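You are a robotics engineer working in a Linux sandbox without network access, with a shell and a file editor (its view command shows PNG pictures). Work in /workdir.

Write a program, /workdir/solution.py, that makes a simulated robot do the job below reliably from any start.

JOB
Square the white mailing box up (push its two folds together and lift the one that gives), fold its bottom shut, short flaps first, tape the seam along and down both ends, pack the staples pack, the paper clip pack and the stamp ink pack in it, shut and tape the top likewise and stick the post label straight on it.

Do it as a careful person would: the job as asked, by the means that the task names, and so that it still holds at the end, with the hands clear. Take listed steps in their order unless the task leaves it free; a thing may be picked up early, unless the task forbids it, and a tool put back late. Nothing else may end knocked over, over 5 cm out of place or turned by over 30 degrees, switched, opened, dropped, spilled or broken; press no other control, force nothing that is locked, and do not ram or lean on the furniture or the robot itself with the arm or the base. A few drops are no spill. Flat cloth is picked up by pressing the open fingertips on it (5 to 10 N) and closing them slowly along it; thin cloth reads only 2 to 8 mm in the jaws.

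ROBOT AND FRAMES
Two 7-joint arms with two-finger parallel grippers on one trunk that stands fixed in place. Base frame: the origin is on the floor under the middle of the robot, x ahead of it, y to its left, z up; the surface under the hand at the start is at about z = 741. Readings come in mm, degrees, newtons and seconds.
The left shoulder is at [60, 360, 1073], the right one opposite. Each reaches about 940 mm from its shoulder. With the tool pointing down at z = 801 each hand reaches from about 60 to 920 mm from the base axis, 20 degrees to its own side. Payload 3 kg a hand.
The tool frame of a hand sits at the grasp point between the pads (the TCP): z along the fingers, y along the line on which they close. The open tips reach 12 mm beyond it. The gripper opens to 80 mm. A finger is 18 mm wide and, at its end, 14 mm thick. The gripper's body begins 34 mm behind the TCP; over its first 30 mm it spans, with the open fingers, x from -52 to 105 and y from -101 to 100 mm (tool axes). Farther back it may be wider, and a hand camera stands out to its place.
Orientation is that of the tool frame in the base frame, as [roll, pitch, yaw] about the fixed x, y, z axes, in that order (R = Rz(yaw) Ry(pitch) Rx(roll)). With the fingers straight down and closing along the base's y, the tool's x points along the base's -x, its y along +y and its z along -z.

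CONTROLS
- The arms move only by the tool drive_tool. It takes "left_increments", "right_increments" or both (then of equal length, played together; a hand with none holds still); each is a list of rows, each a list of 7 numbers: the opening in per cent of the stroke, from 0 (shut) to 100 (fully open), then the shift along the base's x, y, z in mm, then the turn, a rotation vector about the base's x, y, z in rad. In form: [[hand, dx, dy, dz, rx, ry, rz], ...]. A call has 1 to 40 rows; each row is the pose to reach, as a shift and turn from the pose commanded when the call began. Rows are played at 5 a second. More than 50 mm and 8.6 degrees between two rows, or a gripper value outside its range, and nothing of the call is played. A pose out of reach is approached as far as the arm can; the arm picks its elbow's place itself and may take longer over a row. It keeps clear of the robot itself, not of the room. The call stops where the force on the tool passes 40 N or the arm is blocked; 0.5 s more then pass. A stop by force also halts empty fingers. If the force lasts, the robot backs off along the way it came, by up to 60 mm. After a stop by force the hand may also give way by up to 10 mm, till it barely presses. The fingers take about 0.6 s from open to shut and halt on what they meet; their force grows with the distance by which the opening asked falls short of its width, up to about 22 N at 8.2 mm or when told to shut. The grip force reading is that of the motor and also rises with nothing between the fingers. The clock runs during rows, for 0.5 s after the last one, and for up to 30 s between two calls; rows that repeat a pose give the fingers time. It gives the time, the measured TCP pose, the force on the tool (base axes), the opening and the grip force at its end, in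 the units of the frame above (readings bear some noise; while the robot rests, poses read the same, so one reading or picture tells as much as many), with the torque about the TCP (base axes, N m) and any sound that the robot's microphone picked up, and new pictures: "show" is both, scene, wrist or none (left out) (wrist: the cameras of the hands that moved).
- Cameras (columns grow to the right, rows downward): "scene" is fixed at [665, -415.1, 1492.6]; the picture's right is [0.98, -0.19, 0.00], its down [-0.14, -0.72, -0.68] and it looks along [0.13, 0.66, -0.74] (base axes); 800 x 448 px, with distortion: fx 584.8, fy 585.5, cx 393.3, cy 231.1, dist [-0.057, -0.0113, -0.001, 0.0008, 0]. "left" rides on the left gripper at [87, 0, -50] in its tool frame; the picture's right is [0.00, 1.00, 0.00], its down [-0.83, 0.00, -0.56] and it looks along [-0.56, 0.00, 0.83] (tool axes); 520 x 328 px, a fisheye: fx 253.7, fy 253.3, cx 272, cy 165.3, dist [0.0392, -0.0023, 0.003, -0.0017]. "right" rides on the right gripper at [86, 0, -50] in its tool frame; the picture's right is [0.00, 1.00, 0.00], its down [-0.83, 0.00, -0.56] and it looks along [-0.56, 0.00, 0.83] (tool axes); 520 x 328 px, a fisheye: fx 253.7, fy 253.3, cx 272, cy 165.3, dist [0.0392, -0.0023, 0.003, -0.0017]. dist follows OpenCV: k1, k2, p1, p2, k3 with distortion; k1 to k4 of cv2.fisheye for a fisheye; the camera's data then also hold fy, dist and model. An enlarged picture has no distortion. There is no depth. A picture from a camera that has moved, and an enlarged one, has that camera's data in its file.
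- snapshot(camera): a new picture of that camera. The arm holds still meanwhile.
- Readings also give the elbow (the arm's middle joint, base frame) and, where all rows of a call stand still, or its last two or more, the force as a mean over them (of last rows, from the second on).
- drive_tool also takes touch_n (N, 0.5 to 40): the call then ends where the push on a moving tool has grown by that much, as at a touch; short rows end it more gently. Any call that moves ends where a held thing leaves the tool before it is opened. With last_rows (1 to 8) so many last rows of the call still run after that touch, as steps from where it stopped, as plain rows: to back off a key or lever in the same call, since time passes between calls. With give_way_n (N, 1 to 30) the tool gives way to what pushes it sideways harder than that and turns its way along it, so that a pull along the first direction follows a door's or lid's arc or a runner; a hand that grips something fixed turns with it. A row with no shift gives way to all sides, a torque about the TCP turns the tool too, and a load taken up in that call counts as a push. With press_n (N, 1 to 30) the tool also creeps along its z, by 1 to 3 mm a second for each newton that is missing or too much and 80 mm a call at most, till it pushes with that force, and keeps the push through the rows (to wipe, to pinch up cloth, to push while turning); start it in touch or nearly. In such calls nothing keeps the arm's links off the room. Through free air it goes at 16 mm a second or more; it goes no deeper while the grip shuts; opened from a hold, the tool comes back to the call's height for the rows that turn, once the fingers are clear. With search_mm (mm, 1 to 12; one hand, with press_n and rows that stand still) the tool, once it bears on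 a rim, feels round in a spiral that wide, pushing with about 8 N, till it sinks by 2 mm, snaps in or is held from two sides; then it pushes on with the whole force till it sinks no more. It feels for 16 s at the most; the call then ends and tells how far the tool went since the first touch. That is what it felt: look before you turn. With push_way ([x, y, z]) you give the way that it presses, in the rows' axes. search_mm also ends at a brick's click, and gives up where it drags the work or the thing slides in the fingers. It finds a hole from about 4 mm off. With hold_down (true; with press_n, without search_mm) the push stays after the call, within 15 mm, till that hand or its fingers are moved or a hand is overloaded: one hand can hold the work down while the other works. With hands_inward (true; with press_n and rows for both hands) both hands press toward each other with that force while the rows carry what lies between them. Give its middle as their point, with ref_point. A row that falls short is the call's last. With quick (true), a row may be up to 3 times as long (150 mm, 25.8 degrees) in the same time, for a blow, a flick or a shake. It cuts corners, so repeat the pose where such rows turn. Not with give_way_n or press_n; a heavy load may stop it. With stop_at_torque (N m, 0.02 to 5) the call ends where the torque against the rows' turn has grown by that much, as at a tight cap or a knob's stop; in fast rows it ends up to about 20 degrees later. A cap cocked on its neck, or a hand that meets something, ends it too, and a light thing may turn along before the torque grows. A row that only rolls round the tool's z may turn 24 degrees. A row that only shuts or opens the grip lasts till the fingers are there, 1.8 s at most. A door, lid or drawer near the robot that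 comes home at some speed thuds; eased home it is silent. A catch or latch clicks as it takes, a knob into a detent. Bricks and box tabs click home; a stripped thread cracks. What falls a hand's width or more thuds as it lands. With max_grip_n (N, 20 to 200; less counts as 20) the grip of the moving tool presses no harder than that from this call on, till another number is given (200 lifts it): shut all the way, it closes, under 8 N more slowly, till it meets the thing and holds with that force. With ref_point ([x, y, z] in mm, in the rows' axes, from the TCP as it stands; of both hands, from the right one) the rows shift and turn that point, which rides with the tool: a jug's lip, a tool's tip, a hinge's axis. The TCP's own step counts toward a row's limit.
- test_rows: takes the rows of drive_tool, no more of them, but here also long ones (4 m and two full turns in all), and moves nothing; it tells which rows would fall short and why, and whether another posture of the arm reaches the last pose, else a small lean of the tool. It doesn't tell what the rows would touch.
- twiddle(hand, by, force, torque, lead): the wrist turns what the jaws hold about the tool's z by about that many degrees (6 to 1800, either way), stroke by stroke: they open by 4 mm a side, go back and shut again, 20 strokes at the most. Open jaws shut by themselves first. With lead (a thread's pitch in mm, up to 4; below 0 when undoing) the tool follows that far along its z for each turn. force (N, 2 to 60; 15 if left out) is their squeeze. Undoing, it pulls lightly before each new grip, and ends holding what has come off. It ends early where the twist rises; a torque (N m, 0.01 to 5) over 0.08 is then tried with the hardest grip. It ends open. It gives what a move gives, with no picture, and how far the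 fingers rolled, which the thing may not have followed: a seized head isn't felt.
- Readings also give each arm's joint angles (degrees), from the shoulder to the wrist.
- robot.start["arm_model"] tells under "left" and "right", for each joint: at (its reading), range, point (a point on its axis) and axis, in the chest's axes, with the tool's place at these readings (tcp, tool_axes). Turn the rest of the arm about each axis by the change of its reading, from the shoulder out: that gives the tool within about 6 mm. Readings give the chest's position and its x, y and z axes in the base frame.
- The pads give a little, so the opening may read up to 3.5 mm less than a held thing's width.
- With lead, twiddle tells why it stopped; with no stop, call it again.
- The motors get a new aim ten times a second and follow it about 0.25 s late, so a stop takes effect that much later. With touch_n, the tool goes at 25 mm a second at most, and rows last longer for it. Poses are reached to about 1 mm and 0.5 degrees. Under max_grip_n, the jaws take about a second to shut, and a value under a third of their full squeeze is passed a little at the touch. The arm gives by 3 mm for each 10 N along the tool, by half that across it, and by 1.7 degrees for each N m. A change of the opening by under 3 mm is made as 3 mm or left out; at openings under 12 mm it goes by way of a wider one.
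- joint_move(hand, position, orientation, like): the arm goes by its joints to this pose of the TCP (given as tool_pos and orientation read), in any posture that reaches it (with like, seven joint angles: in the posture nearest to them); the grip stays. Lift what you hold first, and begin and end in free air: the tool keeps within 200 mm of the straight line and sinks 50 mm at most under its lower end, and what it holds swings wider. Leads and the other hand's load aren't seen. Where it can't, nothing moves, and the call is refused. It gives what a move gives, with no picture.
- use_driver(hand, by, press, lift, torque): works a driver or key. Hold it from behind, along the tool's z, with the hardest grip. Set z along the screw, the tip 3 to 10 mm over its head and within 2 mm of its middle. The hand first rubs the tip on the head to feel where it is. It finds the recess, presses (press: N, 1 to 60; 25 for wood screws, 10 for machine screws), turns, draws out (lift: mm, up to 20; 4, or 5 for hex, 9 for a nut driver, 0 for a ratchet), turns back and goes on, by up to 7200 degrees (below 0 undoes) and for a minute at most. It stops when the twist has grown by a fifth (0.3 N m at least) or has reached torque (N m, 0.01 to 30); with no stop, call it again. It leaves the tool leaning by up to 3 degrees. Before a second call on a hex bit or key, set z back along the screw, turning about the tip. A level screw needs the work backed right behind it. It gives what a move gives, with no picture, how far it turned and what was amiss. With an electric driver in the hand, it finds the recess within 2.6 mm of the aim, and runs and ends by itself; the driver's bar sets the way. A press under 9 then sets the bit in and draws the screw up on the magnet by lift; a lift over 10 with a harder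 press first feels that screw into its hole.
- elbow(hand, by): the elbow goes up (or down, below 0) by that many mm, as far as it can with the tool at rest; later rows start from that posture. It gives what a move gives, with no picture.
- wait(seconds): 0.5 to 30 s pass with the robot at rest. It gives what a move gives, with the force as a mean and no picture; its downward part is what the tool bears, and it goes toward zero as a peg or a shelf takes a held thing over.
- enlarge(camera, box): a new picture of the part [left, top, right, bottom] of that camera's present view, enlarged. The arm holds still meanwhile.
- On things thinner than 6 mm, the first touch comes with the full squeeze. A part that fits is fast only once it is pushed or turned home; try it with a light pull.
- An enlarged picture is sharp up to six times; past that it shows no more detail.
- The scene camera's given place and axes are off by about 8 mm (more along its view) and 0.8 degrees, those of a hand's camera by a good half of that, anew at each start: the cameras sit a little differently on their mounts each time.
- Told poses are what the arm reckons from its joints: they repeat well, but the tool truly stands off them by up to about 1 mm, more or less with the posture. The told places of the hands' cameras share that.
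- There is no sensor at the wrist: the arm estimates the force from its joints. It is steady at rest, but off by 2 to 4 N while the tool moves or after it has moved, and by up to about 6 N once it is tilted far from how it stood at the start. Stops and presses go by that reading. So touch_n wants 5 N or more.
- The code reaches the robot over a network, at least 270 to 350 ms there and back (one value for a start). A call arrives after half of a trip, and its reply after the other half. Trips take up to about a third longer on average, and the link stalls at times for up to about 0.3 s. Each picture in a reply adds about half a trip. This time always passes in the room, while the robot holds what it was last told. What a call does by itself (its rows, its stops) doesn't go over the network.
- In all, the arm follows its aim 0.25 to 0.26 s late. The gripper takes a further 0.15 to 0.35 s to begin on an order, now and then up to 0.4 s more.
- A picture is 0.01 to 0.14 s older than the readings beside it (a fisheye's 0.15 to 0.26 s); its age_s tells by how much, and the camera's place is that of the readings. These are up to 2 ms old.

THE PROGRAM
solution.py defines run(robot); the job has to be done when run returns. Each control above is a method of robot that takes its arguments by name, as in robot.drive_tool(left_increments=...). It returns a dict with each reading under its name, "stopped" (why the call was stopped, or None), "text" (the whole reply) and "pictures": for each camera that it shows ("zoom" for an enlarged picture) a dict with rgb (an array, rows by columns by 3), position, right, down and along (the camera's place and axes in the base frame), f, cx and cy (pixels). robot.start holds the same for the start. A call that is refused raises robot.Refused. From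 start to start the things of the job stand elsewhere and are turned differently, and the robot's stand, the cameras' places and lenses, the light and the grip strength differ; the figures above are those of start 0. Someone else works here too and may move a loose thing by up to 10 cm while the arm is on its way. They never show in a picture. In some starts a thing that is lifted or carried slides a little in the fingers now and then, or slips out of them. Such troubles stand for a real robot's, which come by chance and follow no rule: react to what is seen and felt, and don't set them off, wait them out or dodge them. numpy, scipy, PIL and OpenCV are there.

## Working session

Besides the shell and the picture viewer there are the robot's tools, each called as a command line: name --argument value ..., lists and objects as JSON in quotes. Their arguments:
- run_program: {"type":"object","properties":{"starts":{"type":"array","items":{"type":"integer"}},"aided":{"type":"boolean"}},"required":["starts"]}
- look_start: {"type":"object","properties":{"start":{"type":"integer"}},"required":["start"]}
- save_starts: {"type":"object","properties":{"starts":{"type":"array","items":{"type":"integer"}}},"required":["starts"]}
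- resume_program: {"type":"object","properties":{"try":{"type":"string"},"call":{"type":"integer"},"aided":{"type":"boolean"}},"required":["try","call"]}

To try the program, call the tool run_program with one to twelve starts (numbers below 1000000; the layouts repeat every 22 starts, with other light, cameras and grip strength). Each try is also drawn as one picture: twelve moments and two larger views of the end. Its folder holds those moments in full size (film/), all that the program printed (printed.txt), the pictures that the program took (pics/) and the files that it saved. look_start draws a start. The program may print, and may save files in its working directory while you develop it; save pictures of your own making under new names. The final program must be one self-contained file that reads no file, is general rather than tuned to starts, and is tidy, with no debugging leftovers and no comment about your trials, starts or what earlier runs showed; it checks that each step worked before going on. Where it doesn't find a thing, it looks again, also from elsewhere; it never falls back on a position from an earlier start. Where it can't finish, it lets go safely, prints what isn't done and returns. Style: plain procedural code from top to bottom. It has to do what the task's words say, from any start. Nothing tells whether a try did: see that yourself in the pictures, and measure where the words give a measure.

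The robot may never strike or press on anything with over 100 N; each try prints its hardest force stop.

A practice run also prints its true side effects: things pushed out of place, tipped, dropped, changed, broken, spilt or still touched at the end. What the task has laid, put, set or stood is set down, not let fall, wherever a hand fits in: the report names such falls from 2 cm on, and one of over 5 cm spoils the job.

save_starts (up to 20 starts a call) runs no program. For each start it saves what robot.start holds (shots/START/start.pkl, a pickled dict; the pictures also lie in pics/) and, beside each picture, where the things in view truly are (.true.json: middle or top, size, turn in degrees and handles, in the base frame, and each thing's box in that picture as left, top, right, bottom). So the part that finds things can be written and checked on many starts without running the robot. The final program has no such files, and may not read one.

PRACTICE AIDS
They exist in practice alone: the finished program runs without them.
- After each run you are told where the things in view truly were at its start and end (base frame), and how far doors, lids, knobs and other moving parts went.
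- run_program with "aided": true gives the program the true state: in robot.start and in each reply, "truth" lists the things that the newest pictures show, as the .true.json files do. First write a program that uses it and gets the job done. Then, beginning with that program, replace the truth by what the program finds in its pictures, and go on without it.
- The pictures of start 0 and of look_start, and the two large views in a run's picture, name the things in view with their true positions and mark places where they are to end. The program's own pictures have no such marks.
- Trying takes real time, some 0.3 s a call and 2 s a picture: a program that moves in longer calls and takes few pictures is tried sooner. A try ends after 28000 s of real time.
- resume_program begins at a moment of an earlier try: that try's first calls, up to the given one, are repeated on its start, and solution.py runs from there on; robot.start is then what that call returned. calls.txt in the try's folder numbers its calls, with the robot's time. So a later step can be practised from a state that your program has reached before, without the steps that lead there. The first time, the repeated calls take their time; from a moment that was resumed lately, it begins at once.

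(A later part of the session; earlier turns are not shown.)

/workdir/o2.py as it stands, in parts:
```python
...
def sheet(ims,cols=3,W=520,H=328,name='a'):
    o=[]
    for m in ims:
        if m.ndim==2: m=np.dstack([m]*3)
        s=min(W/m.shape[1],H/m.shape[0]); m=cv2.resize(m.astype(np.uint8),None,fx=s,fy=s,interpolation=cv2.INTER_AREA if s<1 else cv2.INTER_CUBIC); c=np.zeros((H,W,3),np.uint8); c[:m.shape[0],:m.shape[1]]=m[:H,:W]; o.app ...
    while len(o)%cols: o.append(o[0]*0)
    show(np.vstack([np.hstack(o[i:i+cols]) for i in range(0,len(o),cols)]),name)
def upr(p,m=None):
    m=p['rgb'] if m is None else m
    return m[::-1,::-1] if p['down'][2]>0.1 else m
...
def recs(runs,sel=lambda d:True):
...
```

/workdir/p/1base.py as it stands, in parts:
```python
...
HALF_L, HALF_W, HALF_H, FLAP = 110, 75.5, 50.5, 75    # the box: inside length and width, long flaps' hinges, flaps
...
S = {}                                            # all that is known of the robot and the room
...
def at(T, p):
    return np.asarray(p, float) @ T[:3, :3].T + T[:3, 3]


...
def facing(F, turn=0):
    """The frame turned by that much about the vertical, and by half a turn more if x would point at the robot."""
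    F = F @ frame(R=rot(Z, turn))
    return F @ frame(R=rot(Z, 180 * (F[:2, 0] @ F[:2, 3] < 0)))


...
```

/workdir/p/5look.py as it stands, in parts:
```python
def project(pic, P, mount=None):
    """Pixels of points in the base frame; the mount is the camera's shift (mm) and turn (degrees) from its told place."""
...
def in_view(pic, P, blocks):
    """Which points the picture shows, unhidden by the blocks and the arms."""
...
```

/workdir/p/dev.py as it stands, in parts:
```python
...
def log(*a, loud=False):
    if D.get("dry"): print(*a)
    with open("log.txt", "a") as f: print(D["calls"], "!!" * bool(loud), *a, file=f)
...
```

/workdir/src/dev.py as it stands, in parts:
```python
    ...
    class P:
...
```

run_program --starts '[0,1,2,3,5,6,8,11]' --aided true

```text
start 0: the program ran to its end; ended at 985 s after 487 calls; force stops 0; side effects: none; picture: runs/063_start0/film.png
truly, at the start (base frame, mm): white mailing box middle [712.0, 249.0, 742.0], turned -83.0 degrees; staples pack middle [644.0, 546.0, 766.0], turned -72.0 degrees; white mailing box inside top [668.0, 244.0, 819.0], turned -83.0 degrees; paper clip pack middle [731.0, 568.0, 764.0], turned -82.0 degrees; stamp ink pack middle [711.0, 465.0, 767.0], turned 12.0 degrees; post label middle [859.0, -61.0, 816.0], turned -76.0 degrees; white mailing box back bottom flap middle [642.0, 90.0, 751.0], turned to 0.0 degrees (shut 90.0, open 0.0); white mailing box right bottom flap middle [650.0, 55.0, 745.0], turned to -0.0 degrees (shut 90.0, open 0.0); white mailing box left bottom flap middle [624.0, 274.0, 749.0], turned to 0.0 degrees (shut 90.0, open 0.0); order board middle [698.0, 518.0, 745.0], turned -76.0 degrees; white mailing box front bottom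 flap middle [624.0, 238.0, 742.0], turned to 0.0 degrees (shut 90.0, open 0.0); white mailing box back wall middle [730.0, 100.0, 751.0], turned to 178.0 degrees (shut 90.0, open 0.0); white mailing box right wall middle [734.0, 65.0, 745.0], turned to 2.0 degrees (shut 90.0, open 0.0); white mailing box left wall middle [708.0, 284.0, 749.0], turned to 2.0 degrees (shut 90.0, open 0.0); white mailing box right top flap middle [819.0, 76.0, 745.0], turned to -0.0 degrees (shut 90.0, open 0.0); white mailing box back top flap middle [818.0, 111.0, 751.0], turned to 0.0 degrees (shut 90.0, open 0.0)
truly, at the end (base frame, mm): white mailing box middle [570.0, 126.0, 867.0], turned 0.0 degrees; staples pack middle [644.0, 546.0, 766.0], turned -72.0 degrees; white mailing box inside top [571.0, 202.0, 912.0], turned 0.0 degrees; paper clip pack middle [731.0, 568.0, 764.0], turned -82.0 degrees; stamp ink pack middle [711.0, 465.0, 767.0], turned 12.0 degrees; post label middle [859.0, -61.0, 816.0], turned -76.0 degrees; red tape gun middle [757.0, -192.0, 770.0], turned -78.0 degrees; white mailing box left bottom flap middle [500.0, 201.0, 912.0], turned to 92.6 degrees (shut 90.0, open 0.0); white mailing box left wall middle [462.0, 203.0, 867.0], turned to 87.5 degrees (shut 90.0, open 0.0); white mailing box front bottom flap middle [571.0, 164.0, 917.0], turned to 90.4 degrees (shut 90.0, open 0.0); white mailing box back wall middle [578.0, 279.0, 867.0], turned to 92.5 degrees (shut 90.0, open 0.0); white mailing box back bottom flap middle [578.0, 241.0, 917.0], turned to 90.4 degrees (shut 90.0, open 0.0); white mailing box front top flap middle [570.0, 126.0, 778.0], turned to 0.3 degrees (shut 90.0, open 0.0); white mailing box right bottom flap middle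 [648.0, 203.0, 912.0], turned to 92.8 degrees (shut 90.0, open 0.0); white mailing box left top flap middle [462.0, 203.0, 782.0], turned to -0.0 degrees (shut 90.0, open 0.0); white mailing box back top flap middle [578.0, 278.0, 778.0], turned to 1.4 degrees (shut 90.0, open 0.0)
truly, parts that move: white mailing box back bottom flap turns from 90 (shut) to 0 (open) degrees: 0 at the start, 0 to 90.4 on the way, 90.4 at the end; white mailing box right bottom flap turns from 90 (shut) to 0 (open) degrees: -0 at the start, -0.1 to 153.1 on the way, 92.8 at the end; white mailing box left bottom flap turns from 90 (shut) to 0 (open) degrees: 0 at the start, 0 to 152.7 on the way, 92.6 at the end; white mailing box front bottom flap turns from 90 (shut) to 0 (open) degrees: 0 at the start, 0 to 90.4 on the way, 90.4 at the end; white mailing box back wall turns from 90 (shut) to 0 (open) degrees: 178 at the start, 45 to 178 on the way, 92.5 at the end; white mailing box right wall turns from 90 (shut) to 0 (open) degrees: 2 at the start, 2 to 135 on the way, 87.5 at the end; white mailing box left wall turns from 90 (shut) to 0 (open) degrees: 2 at the start, 2 to 135 on the way, 87.5 at the end; white mailing box right top flap turns from 90 (shut) to 0 (open) degrees: -0 at the start, -0 to -0 on the way, -0 at the end
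Could not tape the bottom: the tape does not lie all along the seam.
  call 291
Could not tape the bottom: the tape gun has slipped out of the jaws.
  call 312
Could not tape the bottom: the tape does not lie all along the seam.
  call 396
Could not tape the bottom: the tape does not lie all along the seam.
  call 479
Not done: tape the bottom; turn it over; spread the top's long flaps; turn it for packing; pack the staples pack; pack the paper clip pack; pack the stamp ink pack; fold the top's short flaps; turn it back for taping; fold the top's long flaps; tape the top; stick the label on; press the label down
end: step 8 calls 482 clock 972 real 1068

start 1: the program ran to its end; ended at 1166 s after 575 calls; force stops 0; side effects: none; picture: runs/063_start1/film.png
truly, at the start (base frame, mm): white mailing box middle [711.0, -156.0, 747.0], turned -77.0 degrees; staples pack middle [808.0, 140.0, 770.0], turned -96.0 degrees; white mailing box inside top [667.0, -166.0, 823.0], turned -77.0 degrees; paper clip pack middle [896.0, 124.0, 768.0], turned -106.0 degrees; stamp ink pack middle [835.0, 38.0, 771.0], turned -12.0 degrees; post label middle [700.0, -484.0, 820.0], turned -121.0 degrees; white mailing box back bottom flap middle [659.0, -322.0, 756.0], turned to 0.0 degrees (shut 90.0, open 0.0); white mailing box right bottom flap middle [671.0, -355.0, 749.0], turned to -0.0 degrees (shut 90.0, open 0.0); red tape gun middle [507.0, -531.0, 774.0], turned -101.0 degrees; white mailing box front bottom flap middle [624.0, -176.0, 747.0], turned to 0.0 degrees (shut 90.0, open 0.0); white mailing box left bottom flap middle [620.0, -141.0, 753.0], turned to 0.0 degrees (shut 90.0, open 0.0); white mailing box back wall middle [745.0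, -302.0, 756.0], turned to 178.0 degrees (shut 90.0, open 0.0); label feeder middle [728.0, -500.0, 782.0], turned -121.0 degrees; white mailing box left wall middle [703.0, -122.0, 753.0], turned to 2.0 degrees (shut 90.0, open 0.0); white mailing box back top flap middle [832.0, -281.0, 756.0], turned to 0.0 degrees (shut 90.0, open 0.0); white mailing box right top flap middle [836.0, -316.0, 749.0], turned to -0.0 degrees (shut 90.0, open 0.0)
truly, at the end (base frame, mm): white mailing box middle [637.0, -12.0, 871.0], turned 173.0 degrees; staples pack middle [808.0, 140.0, 770.0], turned -96.0 degrees; white mailing box inside top [628.0, -89.0, 916.0], turned 173.0 degrees; paper clip pack middle [896.0, 124.0, 768.0], turned -106.0 degrees; stamp ink pack middle [835.0, 38.0, 771.0], turned -12.0 degrees; post label middle [700.0, -484.0, 820.0], turned -121.0 degrees; red tape gun middle [509.0, -525.0, 774.0], turned -101.0 degrees; white mailing box front bottom flap middle [633.0, -50.0, 922.0], turned to 90.4 degrees (shut 90.0, open 0.0); white mailing box right bottom flap middle [553.0, -80.0, 916.0], turned to 93.6 degrees (shut 90.0, open 0.0); white mailing box back wall middle [615.0, -165.0, 871.0], turned to 91.3 degrees (shut 90.0, open 0.0); white mailing box back bottom flap middle [620.0, -127.0, 922.0], turned to 90.5 degrees (shut 90.0, open 0.0); white mailing box right wall middle [515.0, -75.0, 871.0], turned to 88.7 degrees (shut 90.0, open 0.0); white mailing box front top flap middle [637.0, -13.0, 783.0], turned to 0.6 degrees (shut 90.0, open 0.0); white mailing box back top flap middle [615.0, -164.0, 783.0], turned to 1.2 degrees (shut 90.0, open 0.0); white mailing box left bottom flap middle [699.0, -97.0, 917.0], turned to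 92.6 degrees (shut 90.0, open 0.0); white mailing box right top flap middle [515.0, -74.0, 787.0], turned to -0.0 degrees (shut 90.0, open 0.0)
truly, parts that move: white mailing box back bottom flap turns from 90 (shut) to 0 (open) degrees: 0 at the start, 0 to 90.5 on the way, 90.5 at the end; white mailing box right bottom flap turns from 90 (shut) to 0 (open) degrees: -0 at the start, -0.2 to 154.2 on the way, 93.6 at the end; white mailing box front bottom flap turns from 90 (shut) to 0 (open) degrees: 0 at the start, 0 to 90.5 on the way, 90.4 at the end; white mailing box left bottom flap turns from 90 (shut) to 0 (open) degrees: 0 at the start, 0 to 152.6 on the way, 92.6 at the end; white mailing box back wall turns from 90 (shut) to 0 (open) degrees: 178 at the start, 45 to 178 on the way, 91.3 at the end; white mailing box left wall turns from 90 (shut) to 0 (open) degrees: 2 at the start, 2 to 135 on the way, 88.7 at the end; white mailing box back top flap turns from 90 (shut) to 0 (open) degrees: 0 at the start, -0.3 to 2.6 on the way, 1.2 at the end; white mailing box right top flap turns from 90 (shut) to 0 (open) degrees: -0 at the start, -0 to -0 on the way, -0 at the end
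Could not tape the bottom: the tape does not lie all along the seam.
  call 306
Could not tape the bottom: the tape does not lie all along the seam.
  call 393
Could not tape the bottom: the tape does not lie all along the seam.
  call 480
Could not tape the bottom: the tape does not lie all along the seam.
  call 567
Not done: tape the bottom; turn it over; spread the top's long flaps; turn it for packing; pack the staples pack; pack the paper clip pack; pack the stamp ink pack; fold the top's short flaps; turn it back for taping; fold the top's long flaps; tape the top; stick the label on; press the label down
end: step 8 calls 570 clock 1154 real 1280

start 2: the program ran to its end; ended at 1457 s after 702 calls; force stops 1, the hardest at 40 N; side effects: none; picture: runs/063_start2/film.png
truly, at the start (base frame, mm): white mailing box middle [684.0, 70.0, 733.0], turned -72.0 degrees; staples pack middle [717.0, 377.0, 756.0], turned -78.0 degrees; white mailing box inside top [642.0, 56.0, 809.0], turned -72.0 degrees; paper clip pack middle [806.0, 389.0, 754.0], turned -88.0 degrees; stamp ink pack middle [774.0, 289.0, 757.0], turned 6.0 degrees; post label middle [836.0, -293.0, 806.0], turned -89.0 degrees; white mailing box back bottom flap middle [645.0, -100.0, 742.0], turned to 0.0 degrees (shut 90.0, open 0.0); white mailing box back wall middle [730.0, -73.0, 742.0], turned to 178.0 degrees (shut 90.0, open 0.0); red tape gun middle [707.0, -365.0, 760.0], turned -85.0 degrees; white mailing box front bottom flap middle [600.0, 43.0, 733.0], turned to 0.0 degrees (shut 90.0, open 0.0); white mailing box back top flap middle [814.0, -46.0, 742.0], turned to 0.0 degrees (shut 90.0, open 0.0); white mailing box left bottom flap middle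 [593.0, 78.0, 739.0], turned to 0.0 degrees (shut 90.0, open 0.0); label feeder middle [869.0, -292.0, 768.0], turned -89.0 degrees; white mailing box left wall middle [674.0, 103.0, 739.0], turned to 2.0 degrees (shut 90.0, open 0.0); order board middle [767.0, 343.0, 735.0], turned -82.0 degrees; white mailing box left top flap middle [755.0, 129.0, 739.0], turned to 0.0 degrees (shut 90.0, open 0.0)
truly, at the end (base frame, mm): white mailing box middle [625.0, -46.0, 783.0], turned 174.0 degrees; post label middle [633.0, 72.0, 836.0], turned -96.0 degrees; red tape gun middle [706.0, -361.0, 760.0], turned -85.0 degrees; white mailing box front top flap middle [629.0, -8.0, 834.0], turned to 90.3 degrees (shut 90.0, open 0.0); white mailing box back top flap middle [631.0, 69.0, 834.0], turned to 90.4 degrees (shut 90.0, open 0.0); white mailing box right top flap middle [557.0, 40.0, 827.0], turned to 95.0 degrees (shut 90.0, open 0.0); white mailing box back wall middle [635.0, 107.0, 783.0], turned to 92.5 degrees (shut 90.0, open 0.0); white mailing box right wall middle [519.0, 42.0, 783.0], turned to 87.5 degrees (shut 90.0, open 0.0); order board middle [768.0, 345.0, 735.0], turned -83.0 degrees
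truly, parts that move: white mailing box back bottom flap turns from 90 (shut) to 0 (open) degrees: 0 at the start, -0.3 to 90.4 on the way, 90 at the end; white mailing box back wall turns from 90 (shut) to 0 (open) degrees: 178 at the start, 45 to 178 on the way, 92.5 at the end; white mailing box front bottom flap turns from 90 (shut) to 0 (open) degrees: 0 at the start, 0 to 90.4 on the way, 90 at the end; white mailing box back top flap turns from 90 (shut) to 0 (open) degrees: 0 at the start, -107.8 to 90.4 on the way, 90.4 at the end; white mailing box left bottom flap turns from 90 (shut) to 0 (open) degrees: 0 at the start, 0 to 153.7 on the way, 90.3 at the end; white mailing box left wall turns from 90 (shut) to 0 (open) degrees: 2 at the start, 2 to 135 on the way, 87.5 at the end; white mailing box left top flap turns from 90 (shut) to 0 (open) degrees: 0 at the start, 0 to 152.7 on the way, 92.5 at the end; white mailing box front top flap turns from 90 (shut) to 0 (open) degrees: 0 at the start, -107.8 to 90.4 on the way, 90.3 at the end
Could not square it up: stopped in row 34 (right hand): the force on the tool passed its limit at 40 N (the readings are from after the stop); the commanded pose is now the measured one.
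  call 117
end: step 20 calls 698 clock 1448 real 1536

start 3: the program ran to its end; ended at 1139 s after 540 calls; force stops 0; side effects: none; picture: runs/063_start3/film.png
truly, at the start (base frame, mm): staples pack middle [813.0, 150.0, 772.0], turned -97.0 degrees; white mailing box inside top [648.0, -105.0, 825.0], turned -101.0 degrees; paper clip pack middle [902.0, 132.0, 769.0], turned -107.0 degrees; stamp ink pack middle [839.0, 48.0, 772.0], turned -13.0 degrees; post label middle [753.0, -463.0, 821.0], turned -72.0 degrees; white mailing box back bottom flap middle [575.0, -243.0, 757.0], turned to 0.0 degrees (shut 90.0, open 0.0); white mailing box right bottom flap middle [572.0, -279.0, 751.0], turned to -0.0 degrees (shut 90.0, open 0.0); white mailing box back wall middle [662.0, -261.0, 757.0], turned to 178.0 degrees (shut 90.0, open 0.0); white mailing box right wall middle [655.0, -296.0, 751.0], turned to 2.0 degrees (shut 90.0, open 0.0); white mailing box front bottom flap middle [604.0, -97.0, 748.0], turned to 0.0 degrees (shut 90.0, open 0.0); white mailing box back top flap middle [749.0, -279.0, 757.0], turned to 0.0 degrees (shut 90.0, open 0.0); white mailing box right top flap middle [738.0, -312.0, 751.0], turned to -0.0 degrees (shut 90.0, open 0.0); white mailing box left bottom flap middle [615.0, -63.0, 754.0], turned to 0.0 degrees (shut 90.0, open 0.0); white mailing box left wall middle [698.0, -80.0, 754.0], turned to 2.0 degrees (shut 90.0, open 0.0); red tape gun middle [560.0, -536.0, 775.0], turned -86.0 degrees; label feeder middle [785.0, -453.0, 784.0], turned -72.0 degrees
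truly, at the end (base frame, mm): white mailing box middle [644.0, -169.0, 873.0], turned -6.0 degrees; staples pack middle [813.0, 150.0, 772.0], turned -97.0 degrees; white mailing box inside top [652.0, -92.0, 917.0], turned -6.0 degrees; paper clip pack middle [902.0, 132.0, 769.0], turned -107.0 degrees; stamp ink pack middle [839.0, 48.0, 772.0], turned -13.0 degrees; post label middle [753.0, -463.0, 821.0], turned -72.0 degrees; red tape gun middle [561.0, -525.0, 775.0], turned -86.0 degrees; white mailing box back wall middle [667.0, -17.0, 873.0], turned to 92.5 degrees (shut 90.0, open 0.0); white mailing box front bottom flap middle [648.0, -131.0, 923.0], turned to 90.4 degrees (shut 90.0, open 0.0); white mailing box left bottom flap middle [582.0, -86.0, 917.0], turned to 93.1 degrees (shut 90.0, open 0.0); white mailing box back bottom flap middle [663.0, -55.0, 923.0], turned to 90.4 degrees (shut 90.0, open 0.0); white mailing box left wall middle [544.0, -80.0, 873.0], turned to 87.5 degrees (shut 90.0, open 0.0); white mailing box front top flap middle [644.0, -168.0, 784.0], turned to 1.1 degrees (shut 90.0, open 0.0); white mailing box back top flap middle [667.0, -17.0, 784.0], turned to 1.0 degrees (shut 90.0, open 0.0)
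truly, parts that move: white mailing box back bottom flap turns from 90 (shut) to 0 (open) degrees: 0 at the start, -0.1 to 90.4 on the way, 90.4 at the end; white mailing box right bottom flap turns from 90 (shut) to 0 (open) degrees: -0 at the start, -0.1 to 154.8 on the way, 93.9 at the end; white mailing box back wall turns from 90 (shut) to 0 (open) degrees: 178 at the start, 45 to 178 on the way, 92.5 at the end; white mailing box right wall turns from 90 (shut) to 0 (open) degrees: 2 at the start, 2 to 135 on the way, 87.5 at the end; white mailing box front bottom flap turns from 90 (shut) to 0 (open) degrees: 0 at the start, 0 to 90.4 on the way, 90.4 at the end; white mailing box back top flap turns from 90 (shut) to 0 (open) degrees: 0 at the start, 0 to 1.2 on the way, 1 at the end; white mailing box right top flap turns from 90 (shut) to 0 (open) degrees: -0 at the start, -0 to -0 on the way, 0 at the end; white mailing box left bottom flap turns from 90 (shut) to 0 (open) degrees: 0 at the start, 0 to 153.5 on the way, 93.1 at the end
Could not tape the bottom: the tape does not lie all along the seam.
  call 281
Could not tape the bottom: the tape does not lie all along the seam.
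  call 364
Could not tape the bottom: the tape does not lie all along the seam.
  call 448
Could not tape the bottom: the tape does not lie all along the seam.
  call 531
Not done: tape the bottom; turn it over; spread the top's long flaps; turn it for packing; pack the staples pack; pack the paper clip pack; pack the stamp ink pack; fold the top's short flaps; turn it back for taping; fold the top's long flaps; tape the top; stick the label on; press the label down
end: step 8 calls 534 clock 1124 real 1257

start 5: the program ran to its end; ended at 1429 s after 710 calls; force stops 0; side effects: none; picture: runs/063_start5/film.png
truly, at the start (base frame, mm): staples pack middle [778.0, 336.0, 774.0], turned -88.0 degrees; white mailing box inside top [669.0, 33.0, 827.0], turned -112.0 degrees; paper clip pack middle [868.0, 332.0, 771.0], turned -98.0 degrees; stamp ink pack middle [819.0, 239.0, 774.0], turned -4.0 degrees; post label middle [825.0, -387.0, 823.0], turned -71.0 degrees; white mailing box back wall middle [655.0, -123.0, 759.0], turned to 178.0 degrees (shut 90.0, open 0.0); white mailing box right wall middle [642.0, -155.0, 753.0], turned to 2.0 degrees (shut 90.0, open 0.0); white mailing box back bottom flap middle [573.0, -90.0, 759.0], turned to 0.0 degrees (shut 90.0, open 0.0); white mailing box right bottom flap middle [563.0, -124.0, 753.0], turned to -0.0 degrees (shut 90.0, open 0.0); white mailing box back top flap middle [738.0, -155.0, 759.0], turned to 0.0 degrees (shut 90.0, open 0.0); white mailing box right top flap middle [721.0, -187.0, 753.0], turned to -0.0 degrees (shut 90.0, open 0.0); white mailing box front bottom flap middle [628.0, 49.0, 750.0], turned to 0.0 degrees (shut 90.0, open 0.0); white mailing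 box left wall middle [724.0, 49.0, 757.0], turned to 2.0 degrees (shut 90.0, open 0.0); white mailing box front top flap middle [793.0, -16.0, 750.0], turned to 0.0 degrees (shut 90.0, open 0.0); white mailing box left bottom flap middle [645.0, 81.0, 757.0], turned to 0.0 degrees (shut 90.0, open 0.0); white mailing box left top flap middle [803.0, 18.0, 757.0], turned to 0.0 degrees (shut 90.0, open 0.0)
truly, at the end (base frame, mm): white mailing box middle [667.0, -71.0, 801.0], turned 172.0 degrees; post label middle [685.0, 47.0, 853.0], turned -98.0 degrees; red tape gun middle [666.0, -441.0, 777.0], turned -103.0 degrees; white mailing box right top flap middle [602.0, 17.0, 846.0], turned to 92.2 degrees (shut 90.0, open 0.0); white mailing box front top flap middle [672.0, -33.0, 851.0], turned to 90.3 degrees (shut 90.0, open 0.0); white mailing box back top flap middle [677.0, 44.0, 851.0], turned to 90.4 degrees (shut 90.0, open 0.0); white mailing box right wall middle [564.0, 21.0, 801.0], turned to 87.5 degrees (shut 90.0, open 0.0); white mailing box back wall middle [682.0, 82.0, 801.0], turned to 92.5 degrees (shut 90.0, open 0.0)
truly, parts that move: white mailing box back wall turns from 90 (shut) to 0 (open) degrees: 178 at the start, 45 to 178 on the way, 92.5 at the end; white mailing box right wall turns from 90 (shut) to 0 (open) degrees: 2 at the start, 2 to 135 on the way, 87.5 at the end; white mailing box back bottom flap turns from 90 (shut) to 0 (open) degrees: 0 at the start, 0 to 90.4 on the way, 90.2 at the end; white mailing box right bottom flap turns from 90 (shut) to 0 (open) degrees: -0 at the start, -0.1 to 153.1 on the way, 89.9 at the end; white mailing box back top flap turns from 90 (shut) to 0 (open) degrees: 0 at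 the start, -106 to 90.4 on the way, 90.4 at the end; white mailing box right top flap turns from 90 (shut) to 0 (open) degrees: -0 at the start, -0 to 152.2 on the way, 92.2 at the end; white mailing box front bottom flap turns from 90 (shut) to 0 (open) degrees: 0 at the start, 0 to 90.4 on the way, 90 at the end; white mailing box left wall turns from 90 (shut) to 0 (open) degrees: 2 at the start, 2 to 135 on the way, 87.5 at the end
end: step 20 calls 705 clock 1418 real 1492

start 6: the program ran to its end; ended at 1032 s after 484 calls; force stops 0; side effects: none; picture: runs/063_start6/film.png
truly, at the start (base frame, mm): staples pack middle [782.0, 246.0, 758.0], turned -89.0 degrees; white mailing box inside top [679.0, -63.0, 811.0], turned -112.0 degrees; paper clip pack middle [872.0, 242.0, 755.0], turned -99.0 degrees; stamp ink pack middle [822.0, 149.0, 758.0], turned -5.0 degrees; post label middle [811.0, -361.0, 807.0], turned -94.0 degrees; white mailing box back bottom flap middle [582.0, -184.0, 743.0], turned to 0.0 degrees (shut 90.0, open 0.0); white mailing box right bottom flap middle [572.0, -218.0, 736.0], turned to -0.0 degrees (shut 90.0, open 0.0); white mailing box back wall middle [664.0, -218.0, 743.0], turned to 178.0 degrees (shut 90.0, open 0.0); white mailing box right wall middle [650.0, -251.0, 736.0], turned to 2.0 degrees (shut 90.0, open 0.0); white mailing box left bottom flap middle [656.0, -15.0, 741.0], turned to 0.0 degrees (shut 90.0, open 0.0); white mailing box back top flap middle [746.0, -252.0, 743.0], turned to 0.0 degrees (shut 90.0, open 0.0); white mailing box right top flap middle [729.0, -283.0, 736.0], turned to -0.0 degrees (shut 90.0, open 0.0); white mailing box front bottom flap middle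 [639.0, -46.0, 735.0], turned to 0.0 degrees (shut 90.0, open 0.0); white mailing box left wall middle [734.0, -47.0, 741.0], turned to 2.0 degrees (shut 90.0, open 0.0); red tape gun middle [589.0, -454.0, 761.0], turned -92.0 degrees; white mailing box front top flap middle [803.0, -113.0, 735.0], turned to 0.0 degrees (shut 90.0, open 0.0)
truly, at the end (base frame, mm): white mailing box middle [655.0, -108.0, 859.0], turned -2.0 degrees; staples pack middle [782.0, 246.0, 758.0], turned -89.0 degrees; white mailing box inside top [657.0, -31.0, 903.0], turned -2.0 degrees; paper clip pack middle [872.0, 242.0, 755.0], turned -99.0 degrees; stamp ink pack middle [822.0, 149.0, 758.0], turned -5.0 degrees; post label middle [811.0, -361.0, 807.0], turned -94.0 degrees; red tape gun middle [591.0, -452.0, 761.0], turned -92.0 degrees; white mailing box back wall middle [667.0, 45.0, 859.0], turned to 92.6 degrees (shut 90.0, open 0.0); white mailing box front bottom flap middle [656.0, -70.0, 909.0], turned to 90.3 degrees (shut 90.0, open 0.0); white mailing box back bottom flap middle [665.0, 7.0, 909.0], turned to 90.4 degrees (shut 90.0, open 0.0); white mailing box left bottom flap middle [587.0, -30.0, 904.0], turned to 92.7 degrees (shut 90.0, open 0.0); white mailing box left wall middle [549.0, -27.0, 859.0], turned to 87.4 degrees (shut 90.0, open 0.0); white mailing box front top flap middle [655.0, -107.0, 770.0], turned to 1.1 degrees (shut 90.0, open 0.0); white mailing box back top flap middle [667.0, 45.0, 770.0], turned to 0.4 degrees (shut 90.0, open 0.0)
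truly, parts that move: white mailing box back bottom flap turns from 90 (shut) to 0 (open) degrees: 0 at the start, 0 to 90.4 on the way, 90.4 at the end; white mailing box right bottom flap turns from 90 (shut) to 0 (open) degrees: -0 at the start, -0.2 to 153.4 on the way, 93 at the end; white mailing box back wall turns from 90 (shut) to 0 (open) degrees: 178 at the start, 45 to 178 on the way, 92.6 at the end; white mailing box right wall turns from 90 (shut) to 0 (open) degrees: 2 at the start, 2 to 135 on the way, 87.4 at the end; white mailing box left bottom flap turns from 90 (shut) to 0 (open) degrees: 0 at the start, 0 to 152.9 on the way, 92.7 at the end; white mailing box back top flap turns from 90 (shut) to 0 (open) degrees: 0 at the start, 0 to 1.4 on the way, 0.4 at the end; white mailing box right top flap turns from 90 (shut) to 0 (open) degrees: -0 at the start, -0 to -0 on the way, -0 at the end; white mailing box front bottom flap turns from 90 (shut) to 0 (open) degrees: 0 at the start, 0 to 90.4 on the way, 90.3 at the end
Could not tape the bottom: the tape gun has slipped out of the jaws.
  call 226
Could not tape the bottom: the tape does not lie all along the seam.
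  call 310
Could not tape the bottom: the tape does not lie all along the seam.
  call 393
Could not tape the bottom: the tape does not lie all along the seam.
  call 476
Not done: tape the bottom; turn it over; spread the top's long flaps; turn it for packing; pack the staples pack; pack the paper clip pack; pack the stamp ink pack; fold the top's short flaps; turn it back for taping; fold the top's long flaps; tape the top; stick the label on; press the label down
end: step 8 calls 479 clock 1018 real 1116

start 8: the program ran to its end; ended at 1930 s after 907 calls; force stops 0; side effects: none; picture: runs/063_start8/film.png
truly, at the start (base frame, mm): staples pack middle [727.0, 486.0, 759.0], turned -68.0 degrees; white mailing box inside top [668.0, 180.0, 812.0], turned -93.0 degrees; paper clip pack middle [812.0, 514.0, 757.0], turned -78.0 degrees; stamp ink pack middle [799.0, 410.0, 760.0], turned 16.0 degrees; post label middle [924.0, -170.0, 809.0], turned -89.0 degrees; white mailing box right bottom flap middle [619.0, -3.0, 738.0], turned to -0.0 degrees (shut 90.0, open 0.0); white mailing box back bottom flap middle [617.0, 32.0, 745.0], turned to 0.0 degrees (shut 90.0, open 0.0); white mailing box right wall middle [704.0, -7.0, 738.0], turned to 2.0 degrees (shut 90.0, open 0.0); white mailing box back wall middle [705.0, 28.0, 745.0], turned to 178.0 degrees (shut 90.0, open 0.0); white mailing box front bottom flap middle [624.0, 182.0, 736.0], turned to 0.0 degrees (shut 90.0, open 0.0); white mailing box left bottom flap middle [630.0, 217.0, 742.0], turned to 0.0 degrees (shut 90.0, open 0.0); white mailing box right top flap middle [789.0, -11.0, 738.0], turned to -0.0 degrees (shut 90.0, open 0.0); white mailing box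 back top flap middle [794.0, 24.0, 745.0], turned to 0.0 degrees (shut 90.0, open 0.0)
truly, at the end (base frame, mm): white mailing box middle [659.0, -42.0, 786.0], turned 174.0 degrees; post label middle [672.0, 75.0, 839.0], turned -96.0 degrees; red tape gun middle [764.0, -272.0, 763.0], turned -65.0 degrees; white mailing box right top flap middle [591.0, 44.0, 831.0], turned to 92.7 degrees (shut 90.0, open 0.0); white mailing box front top flap middle [663.0, -4.0, 837.0], turned to 90.3 degrees (shut 90.0, open 0.0); white mailing box back top flap middle [665.0, 74.0, 837.0], turned to 90.4 degrees (shut 90.0, open 0.0); white mailing box back wall middle [669.0, 112.0, 786.0], turned to 92.5 degrees (shut 90.0, open 0.0); white mailing box right wall middle [553.0, 46.0, 786.0], turned to 87.5 degrees (shut 90.0, open 0.0)
truly, parts that move: white mailing box right bottom flap turns from 90 (shut) to 0 (open) degrees: -0 at the start, -0.2 to 153.6 on the way, 90.2 at the end; white mailing box back bottom flap turns from 90 (shut) to 0 (open) degrees: 0 at the start, -0.1 to 90.4 on the way, 90 at the end; white mailing box right wall turns from 90 (shut) to 0 (open) degrees: 2 at the start, 2 to 135 on the way, 87.5 at the end; white mailing box back wall turns from 90 (shut) to 0 (open) degrees: 178 at the start, 45 to 178 on the way, 92.5 at the end; white mailing box front bottom flap turns from 90 (shut) to 0 (open) degrees: 0 at the start, 0 to 90.4 on the way, 90 at the end; white mailing box left bottom flap turns from 90 (shut) to 0 (open) degrees: 0 at the start, 0 to 152 on the way, 89.7 at the end; white mailing box right top flap turns from 90 (shut) to 0 (open) degrees: -0 at the start, -0 to 152.8 on the way, 92.7 at the end; white mailing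 box back top flap turns from 90 (shut) to 0 (open) degrees: 0 at the start, -106.1 to 90.4 on the way, 90.4 at the end
Could not tape the bottom: the tape does not lie all along the seam.
  call 285
Could not tape the bottom: the tape does not lie all along the seam.
  call 368
Could not tape the top: the tape does not lie all along the seam.
  call 772
end: step 20 calls 903 clock 1920 real 2035

start 11: the program ran to its end; ended at 931 s after 464 calls; force stops 0; side effects: none; picture: runs/063_start11/film.png
truly, at the start (base frame, mm): staples pack middle [831.0, 148.0, 763.0], turned -92.0 degrees; white mailing box inside top [685.0, -123.0, 817.0], turned -122.0 degrees; paper clip pack middle [921.0, 138.0, 761.0], turned -102.0 degrees; stamp ink pack middle [865.0, 48.0, 764.0], turned -8.0 degrees; post label middle [783.0, -465.0, 813.0], turned -83.0 degrees; white mailing box right bottom flap middle [553.0, -258.0, 742.0], turned to -0.0 degrees (shut 90.0, open 0.0); white mailing box back bottom flap middle [568.0, -227.0, 748.0], turned to 0.0 degrees (shut 90.0, open 0.0); white mailing box right wall middle [625.0, -304.0, 742.0], turned to 2.0 degrees (shut 90.0, open 0.0); white mailing box back wall middle [643.0, -274.0, 748.0], turned to 178.0 degrees (shut 90.0, open 0.0); white mailing box left bottom flap middle [670.0, -72.0, 747.0], turned to 0.0 degrees (shut 90.0, open 0.0); red tape gun middle [613.0, -510.0, 767.0], turned -94.0 degrees; white mailing box right top flap middle [697.0, -349.0, 742.0], turned to -0.0 degrees (shut 90.0, open 0.0); white mailing box front bottom flap middle [648.0, -100.0, 740.0], turned to 0.0 degrees (shut 90.0, open 0.0); white mailing box back top flap middle [719.0, -321.0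, 748.0], turned to 0.0 degrees (shut 90.0, open 0.0); order board middle [872.0, 103.0, 742.0], turned -96.0 degrees; white mailing box left wall middle [742.0, -117.0, 747.0], turned to 2.0 degrees (shut 90.0, open 0.0)
truly, at the end (base frame, mm): white mailing box middle [656.0, -173.0, 864.0], turned -8.0 degrees; staples pack middle [831.0, 148.0, 763.0], turned -92.0 degrees; white mailing box inside top [667.0, -97.0, 909.0], turned -8.0 degrees; paper clip pack middle [921.0, 138.0, 761.0], turned -102.0 degrees; stamp ink pack middle [865.0, 48.0, 764.0], turned -8.0 degrees; post label middle [784.0, -465.0, 813.0], turned -83.0 degrees; white mailing box back wall middle [683.0, -21.0, 864.0], turned to 92.5 degrees (shut 90.0, open 0.0); white mailing box front bottom flap middle [661.0, -135.0, 915.0], turned to 90.3 degrees (shut 90.0, open 0.0); white mailing box left bottom flap middle [597.0, -88.0, 910.0], turned to 91.5 degrees (shut 90.0, open 0.0); white mailing box back bottom flap middle [678.0, -59.0, 915.0], turned to 90.3 degrees (shut 90.0, open 0.0); white mailing box left wall middle [559.0, -82.0, 864.0], turned to 87.5 degrees (shut 90.0, open 0.0); white mailing box front top flap middle [656.0, -172.0, 775.0], turned to 0.9 degrees (shut 90.0, open 0.0); red tape gun middle [775.0, -301.0, 787.0], turned -130.0 degrees; white mailing box back top flap middle [683.0, -22.0, 775.0], turned to 1.1 degrees (shut 90.0, open 0.0)
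truly, parts that move: white mailing box right bottom flap turns from 90 (shut) to 0 (open) degrees: -0 at the start, -0.3 to 153.2 on the way, 92.9 at the end; white mailing box back bottom flap turns from 90 (shut) to 0 (open) degrees: 0 at the start, -0.2 to 90.4 on the way, 90.3 at the end; white mailing box right wall turns from 90 (shut) to 0 (open) degrees: 2 at the start, 2 to 135 on the way, 87.5 at the end; white mailing box back wall turns from 90 (shut) to 0 (open) degrees: 178 at the start, 45 to 178 on the way, 92.5 at the end; white mailing box left bottom flap turns from 90 (shut) to 0 (open) degrees: 0 at the start, 0 to 150.9 on the way, 91.5 at the end; white mailing box right top flap turns from 90 (shut) to 0 (open) degrees: -0 at the start, -0 to -0 on the way, -0 at the end; white mailing box front bottom flap turns from 90 (shut) to 0 (open) degrees: 0 at the start, 0 to 90.4 on the way, 90.3 at the end; white mailing box back top flap turns from 90 (shut) to 0 (open) degrees: 0 at the start, -0.1 to 1.1 on the way, 1.1 at the end
Could not put the tape gun back: the tape gun has slipped out of the jaws.
  call 287
Could not tape the bottom: the tape does not lie all along the seam.
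  call 329
Could not tape the bottom: the tape does not lie all along the seam.
  call 409
Could not tape the bottom: the tape gun has slipped out of the jaws.
  call 429
Could not tape the bottom: the tape gun was not found as it should be.
  call 456
Not done: tape the bottom; turn it over; spread the top's long flaps; turn it for packing; pack the staples pack; pack the paper clip pack; pack the stamp ink pack; fold the top's short flaps; turn it back for taping; fold the top's long flaps; tape the top; stick the label on; press the label down
end: step 8 calls 459 clock 918 real 971
```

```bash
cd /workdir; grep -h " tape \[" runs/063*/log.txt | tr '\n' ';'; cat > t.py <<'E'
exec(open('o2.py').read())
ims=[]; done=set()
for d,pics in recs(['63'],lambda d:d['kind']=='tape'):
    k=d['id'].split()[0]
    if k in done: continue
    done.add(k)
    F=facing(S['at']['box']); top=178 if d['step']==8 else 104
    seam = [(x, y, top + 2) for x in range(-100, 101, 10) for y in (-8, 8)]
    ends = [[(end * (HALF_L + 4), y, top - down) for down in range(8, 33, 4) for y in (-8, 8)] for end in (1, -1)]
    if k in ('63_0','63_1','63_3','63_6'):
      for p in pics:
        m=p['rgb'].copy(); P=at(F,seam+ends[0]+ends[1]); v=in_view(p,P,S['solids']['box'])
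        for u in project(p,P[v]).astype(int): m[u[1],u[0]]=(0,255,0)
        m=upr(p,m).copy(); cv2.putText(m,d['id'],(4,14),0,.5,(255,255,0)); ims.append(m[30:300,80:450])
sheet(ims,cols=4,W=370,H=270)
E
python3 t.py
```

```text
291 !! tape [0.9 0.  0. ];396 !! tape [0.9 0.  0. ];479 !! tape [0.9 1.  0. ];306 !! tape [1.  1.  0.3];393 !! tape [1.  1.  0.4];480 !! tape [1.  1.  0.4];567 !! tape [1.  1.  0.3];329 !! tape [1.  1.  0.6];409 !! tape [1.  1.  0.6];316  tape [0.9 1.  1. ];646 !! tape [0.9 1.  0.9];281 !! tape [1.  1.  0.6];364 !! tape [1.  1.  0.6];448 !! tape [1.  1.  0.6];531 !! tape [1.  1.  0.6];296  tape [1. 1. 1.];650 !! tape [0.9 1.  0.7];310 !! tape [1.  1.  0.6];393 !! tape [1.  1.  0.6];476 !! tape [1.  1.  0.6];285 !! tape [0.9 0.  1. ];368 !! tape [0.9 0.  1. ];449  tape [0.9 0.9 1. ];772 !! tape [0.9 0.  0.8];851 !! tape [0.9 1.  0.8];
```

View /workdir/v/a.png

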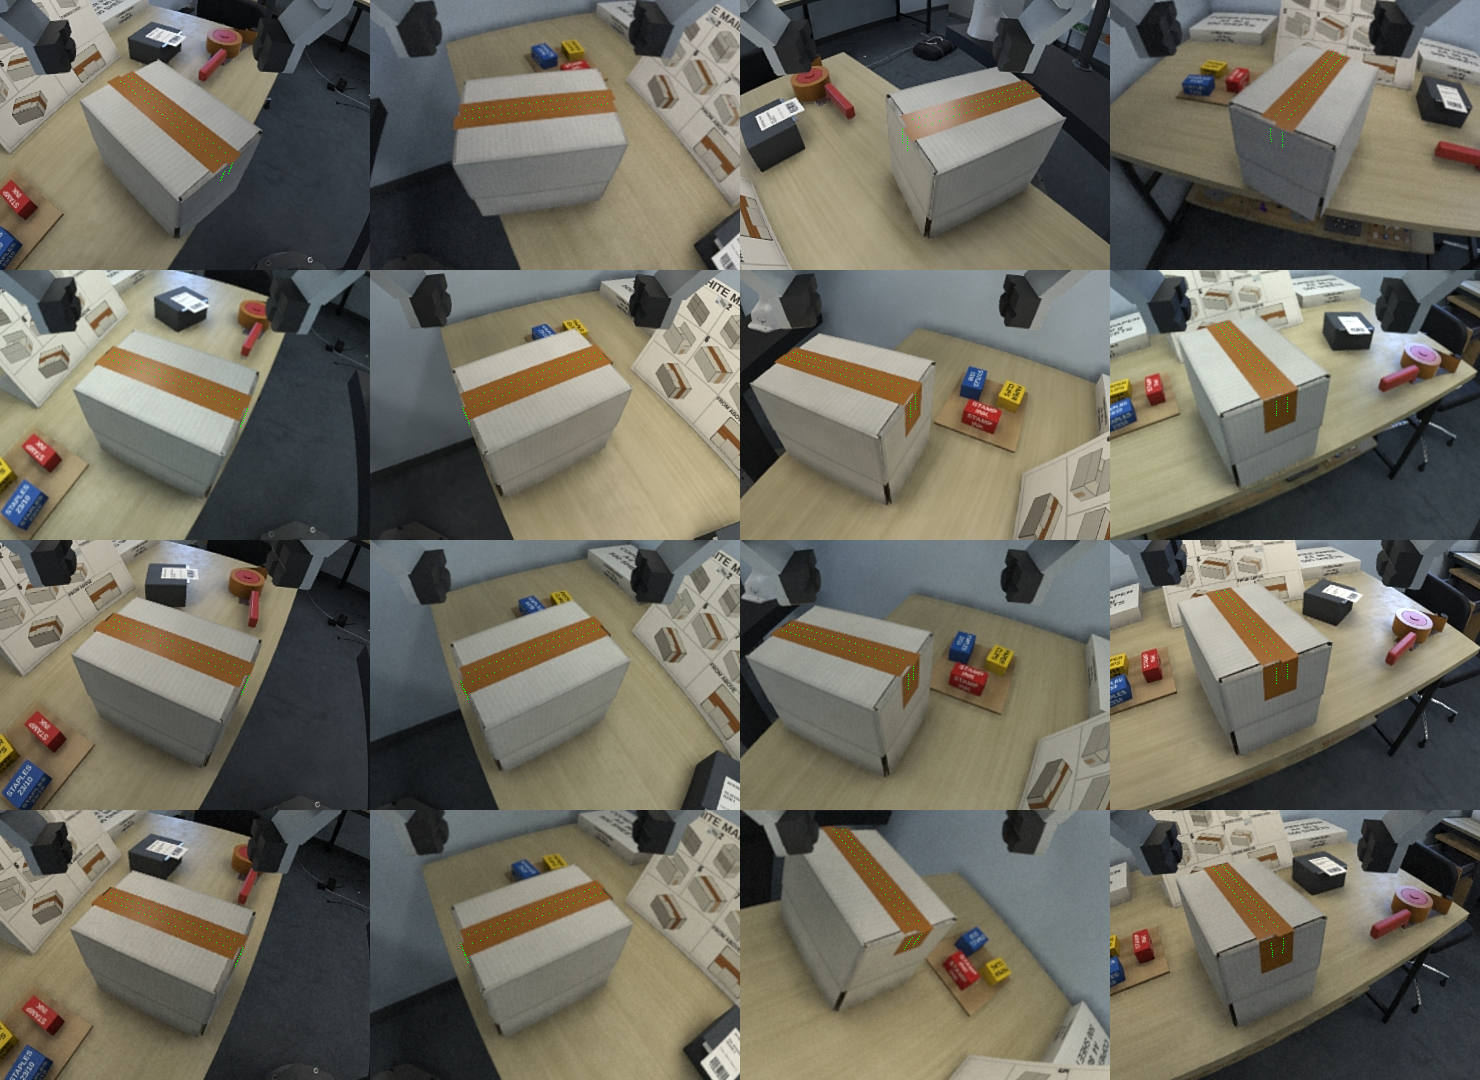

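```bash
cd /workdir && cat > gl.py <<'E'
import sys,re,glob
# compact gun log: measured x/z, Fx/Fz per stage
for r in sys.argv[1:]:
  k=r.split('_')
  for f in sorted(glob.glob('/workdir/runs/%03d_start%s/log.txt'%(int(k[0]),k[1] if k[1:] else '*'))):
    out=''
    for l in open(f):
        n=lambda s:[float(x) for x in s.split()]
        if 'held tape gun' in l: out=f.split('start')[1][:-8]+' '+l[l.index('['):-1]
        if 'gun cmd' in l:
            c,i,F,FL=map(n,re.findall(r'\[(.*?)\]',l)); snd=''.join(w[0].upper() for w in ('rip','snap') if w in l)
            top=178 if abs(c[2]-133)<.6 else 104 if abs(c[2]-59)<.6 else top
            if c[2]<top-1 and (snd or c[2]!=last or c[0]>0): out+=' | %.0f>%.1f z%.0f F%.1f%s'%(c[0],i[0],i[2]-top,F[0],snd)
            last=c[2]
        if ' tape [' in l: print(out,l[l.index('['):-1])
E
sed -i '2i last=0' gl.py; python3 gl.py 63_0 63_8 63_2 63_5; python3 gl.py 63_1 | head -1;  python3 gl.py 63_3 | head -1; python3 gl.py 63_6 | head -1; python3 gl.py 63_11 | head -1; grep "gun cmd" runs/063_start0/log.txt | head -20 | cut -c1-150
```

```text
0 [1.2 1.9 0.3] | 120>125.0 z-45 F2.2 | 119>123.7 z-6 F2.1 | -120>-122.1 z-10 F-5.8 | -119>-121.1 z-43 F-4.5 | -119>-121.0 z-42 F-5.7S [0.9 0.  0. ]
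0 [0.5 0.7 0.4] | 120>126.5 z-46 F2.8 | 118>123.7 z-7 F1.5 | -120>-122.6 z-10 F-4.4 | -119>-121.4 z-43 F-2.6 | -119>-121.3 z-42 F-5.3S [0.9 0.  0. ]
0 [0.6 0.8 0.7] | 120>124.8 z-46 F0.9R | 119>124.2 z-6 F3.1 | -120>-122.7 z-9 F-5.5 | -119>-121.8 z-43 F-2.8 | -119>-121.4 z-41 F-4.2S [0.9 1.  0. ]
8 [ 0.7 -0.6  0.6] | 120>125.2 z-45 F3.1 | 119>123.7 z-7 F4.6 | -120>-123.1 z-11 F-6.2R | -119>-121.6 z-44 F-5.1R | -119>-121.9 z-42 F-7.4S [0.9 0.  1. ]
8 [0.9 0.3 0. ] | 120>125.9 z-45 F2.9 | 118>123.6 z-6 F1.8 | -120>-123.1 z-10 F-6.1R | -119>-121.6 z-43 F-5.0R | -119>-120.1 z-41 F-5.3S [0.9 0.  1. ]
8 [0.6 0.3 0.2] | 120>125.9 z-46 F0.7R | 118>123.5 z-7 F1.5 | -120>-122.9 z-11 F-6.3R | -119>-121.4 z-43 F-6.2R | -119>-121.5 z-42 F-5.8S [0.9 0.9 1. ]
8 [ 1.3 -0.2  0.9] | 120>125.5 z-44 F3.6 | 118>123.0 z-6 F2.1 | -120>-123.3 z-10 F-8.2R | -119>-122.2 z-44 F-3.4 | -119>-120.0 z-42 F-6.2RS [0.9 0.  0.8]
8 [0.3 1.2 0.4] | 120>125.0 z-45 F1.5R | 119>123.9 z-6 F1.3 | -120>-123.8 z-10 F-6.6 | -119>-122.2 z-44 F-6.9R | -119>-121.8 z-42 F-8.5S [0.9 1.  0.8]
2 [1.7 1.3 1. ] | 120>126.8 z-45 F2.2R | 117>123.7 z-6 F1.3R | -120>-125.0 z-11 F-7.5 | -119>-123.7 z-44 F-6.9R | -119>-125.1 z-42 F-9.3S [0.9 1.  1. ]
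2 [2.3 2.  0.7] | 120>126.2 z-45 F2.6R | 118>124.1 z-7 F2.3R | -120>-124.1 z-11 F-6.1 | -119>-123.5 z-44 F-7.7R | -119>-124.2 z-43 F-8.3S [0.9 1.  0.9]
5 [-0.2 -0.3  0.5] | 120>126.6 z-44 F4.7R | 117>123.4 z-7 F2.5R | -120>-124.7 z-11 F-7.5 | -119>-123.8 z-44 F-5.8R | -119>-124.0 z-42 F-6.7S [1. 1. 1.]
5 [-0.5 -0.3  0.6] | 120>126.8 z-44 F3.7R | 117>122.9 z-6 F1.2R | -120>-124.8 z-12 F-7.6 | -119>-124.1 z-45 F-7.5R | -119>-123.3 z-43 F-5.4S [0.9 1.  0.7]
1 [ 2.4 -0.2  0.9] | 120>127.0 z-45 F5.3R | 117>124.5 z-6 F4.4R | -120>-124.4 z-11 F-5.8 | -119>-123.4 z-43 F-5.9R | -119>-124.4 z-43 F-5.2S [1.  1.  0.3]
3 [3.6 0.3 1.2] | 120>126.7 z-45 F6.2R | 117>124.4 z-7 F6.7R | -120>-124.7 z-12 F-4.7 | -119>-123.7 z-44 F-4.2R | -119>-125.2 z-44 F-4.9S [1.  1.  0.6]
6 [1.4 1.  0.7] | 120>125.2 z-45 F3.6 | 119>123.0 z-7 F2.9R | -120>-123.5 z-10 F-4.3 | -119>-121.7 z-43 F-2.4R | -119>-122.5 z-42 F-4.5S [1.  1.  0.6]
11 [2.5 0.9 0.9] | 120>126.0 z-44 F6.6R | 118>124.6 z-6 F5.5R | -120>-124.3 z-10 F-4.6 | -119>-123.5 z-44 F-3.7R | -119>-124.6 z-42 F-5.9S [1.  1.  0.6]
245   gun cmd [120.  -0. 133.] is [125.   -1.1 132.8] F [ 2.2  2.3 -3.4] FL [-5.   0.  27.1] w 22.1 
246   gun cmd [119.  -0. 172.] is [123.7  -2.  171.6] F [ 2.1  0.6 -4.8] FL [-5.2 -0.4 27.5] w 22.2 
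247   gun cmd [120.  -0. 183.] is [120.3  -0.2 183.3] F [ 0.5  1.7 -2.2] FL [-4.6 -0.5 26.7] w 22.1 
248   gun cmd [117.5  -0.  189. ] is [117.   -0.8 189.8] F [-0.5  2.1 -3. ] FL [-5.1 -0.1 27.5] w 22.1 
249   gun cmd [106.   -0.  190.5] is [105.5  -0.2 190.6] F [-1.2  1.6 -1.2] FL [-4.8 -0.5 27.2] w 22.1 heard: rip
250   gun cmd [ 93.  -0. 185.] is [ 92.5   0.5 190.5] F [ 1.   1.9 10. ] FL [-4.1 -0.7 26.8] w 22.1 
251   gun cmd [ 45.  -0. 185.] is [ 44.8   0.3 190.5] F [ 0.3  3.8 10.1] FL [-4.  -0.5 26.4] w 22.1 heard: rip
256   gun cmd [-40.   0. 185.] is [-38.9   1.1 190.4] F [ 0.3  2.4 12.2] FL [-3.1 -2.7 19.1] w 22.1 heard: rip, rip
257   gun cmd [-103.    -0.   185.5] is [-102.2    1.1  190.5] F [ 1.   2.4 12.6] FL [-3.  -3.  18.9] w 22.1 heard: rip, rip
258   gun cmd [-113.   -0.  186.] is [-112.4    0.1  190. ] F [-3.   2.7 10. ] FL [-2.7 -3.1 18.8] w 22.1 
259   gun cmd [-116.5   -0.   186.3] is [-117.     0.2  185. ] F [-1.8  2.3 -0.7] FL [-3.6 -3.2 19.7] w 22.2 
260   gun cmd [-120.1   -0.   185.1] is [-119.     0.2  185.3] F [-0.3  2.  -3.7] FL [-3.2 -3.  19.4] w 22.2 
261   gun cmd [-122.3   -0.   181.7] is [-121.7    0.2  181.4] F [-1.6  1.2 -1.7] FL [-2.6 -3.  19.2] w 22.2 
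262   gun cmd [-122.   -0.  178.] is [-123.     0.5  176.2] F [-3.2  1.9 -1.4] FL [-2.2 -3.5 19.1] w 22.2 
263   gun cmd [-120.   -0.  170.] is [-122.1    0.   167.7] F [-5.8  2.  -2.4] FL [-2.6 -3.2 19.2] w 22.2 
264   gun cmd [-119.   -0.  137.] is [-121.1   -0.2  135.2] F [-4.5  1.7 -1.8] FL [-2.1 -3.  18.9] w 22.6 
265   gun cmd [-119.   -0.  137.] is [-119.     0.4  136.8] F [-3.8  2.4 -2.5] FL [-2.4 -2.9 19.1] w 22.6 
266   gun cmd [-119.   -0.  137.] is [-121.     0.3  136.4] F [-5.7  1.8 -4.4] FL [-2.3 -2.5 19.2] w 22.7 heard: snap
350   gun cmd [120.   0. 133.] is [126.5  -0.5 132.3] F [ 2.8  2.2 -2.7] FL [-6.8 -1.3 28.6] w 22.1 
351   gun cmd [117.5   0.  172. ] is [123.7  -0.9 171. ] F [ 1.5  3.1 -2.6] FL [-6.4 -1.3 28.2] w 22.1 
```

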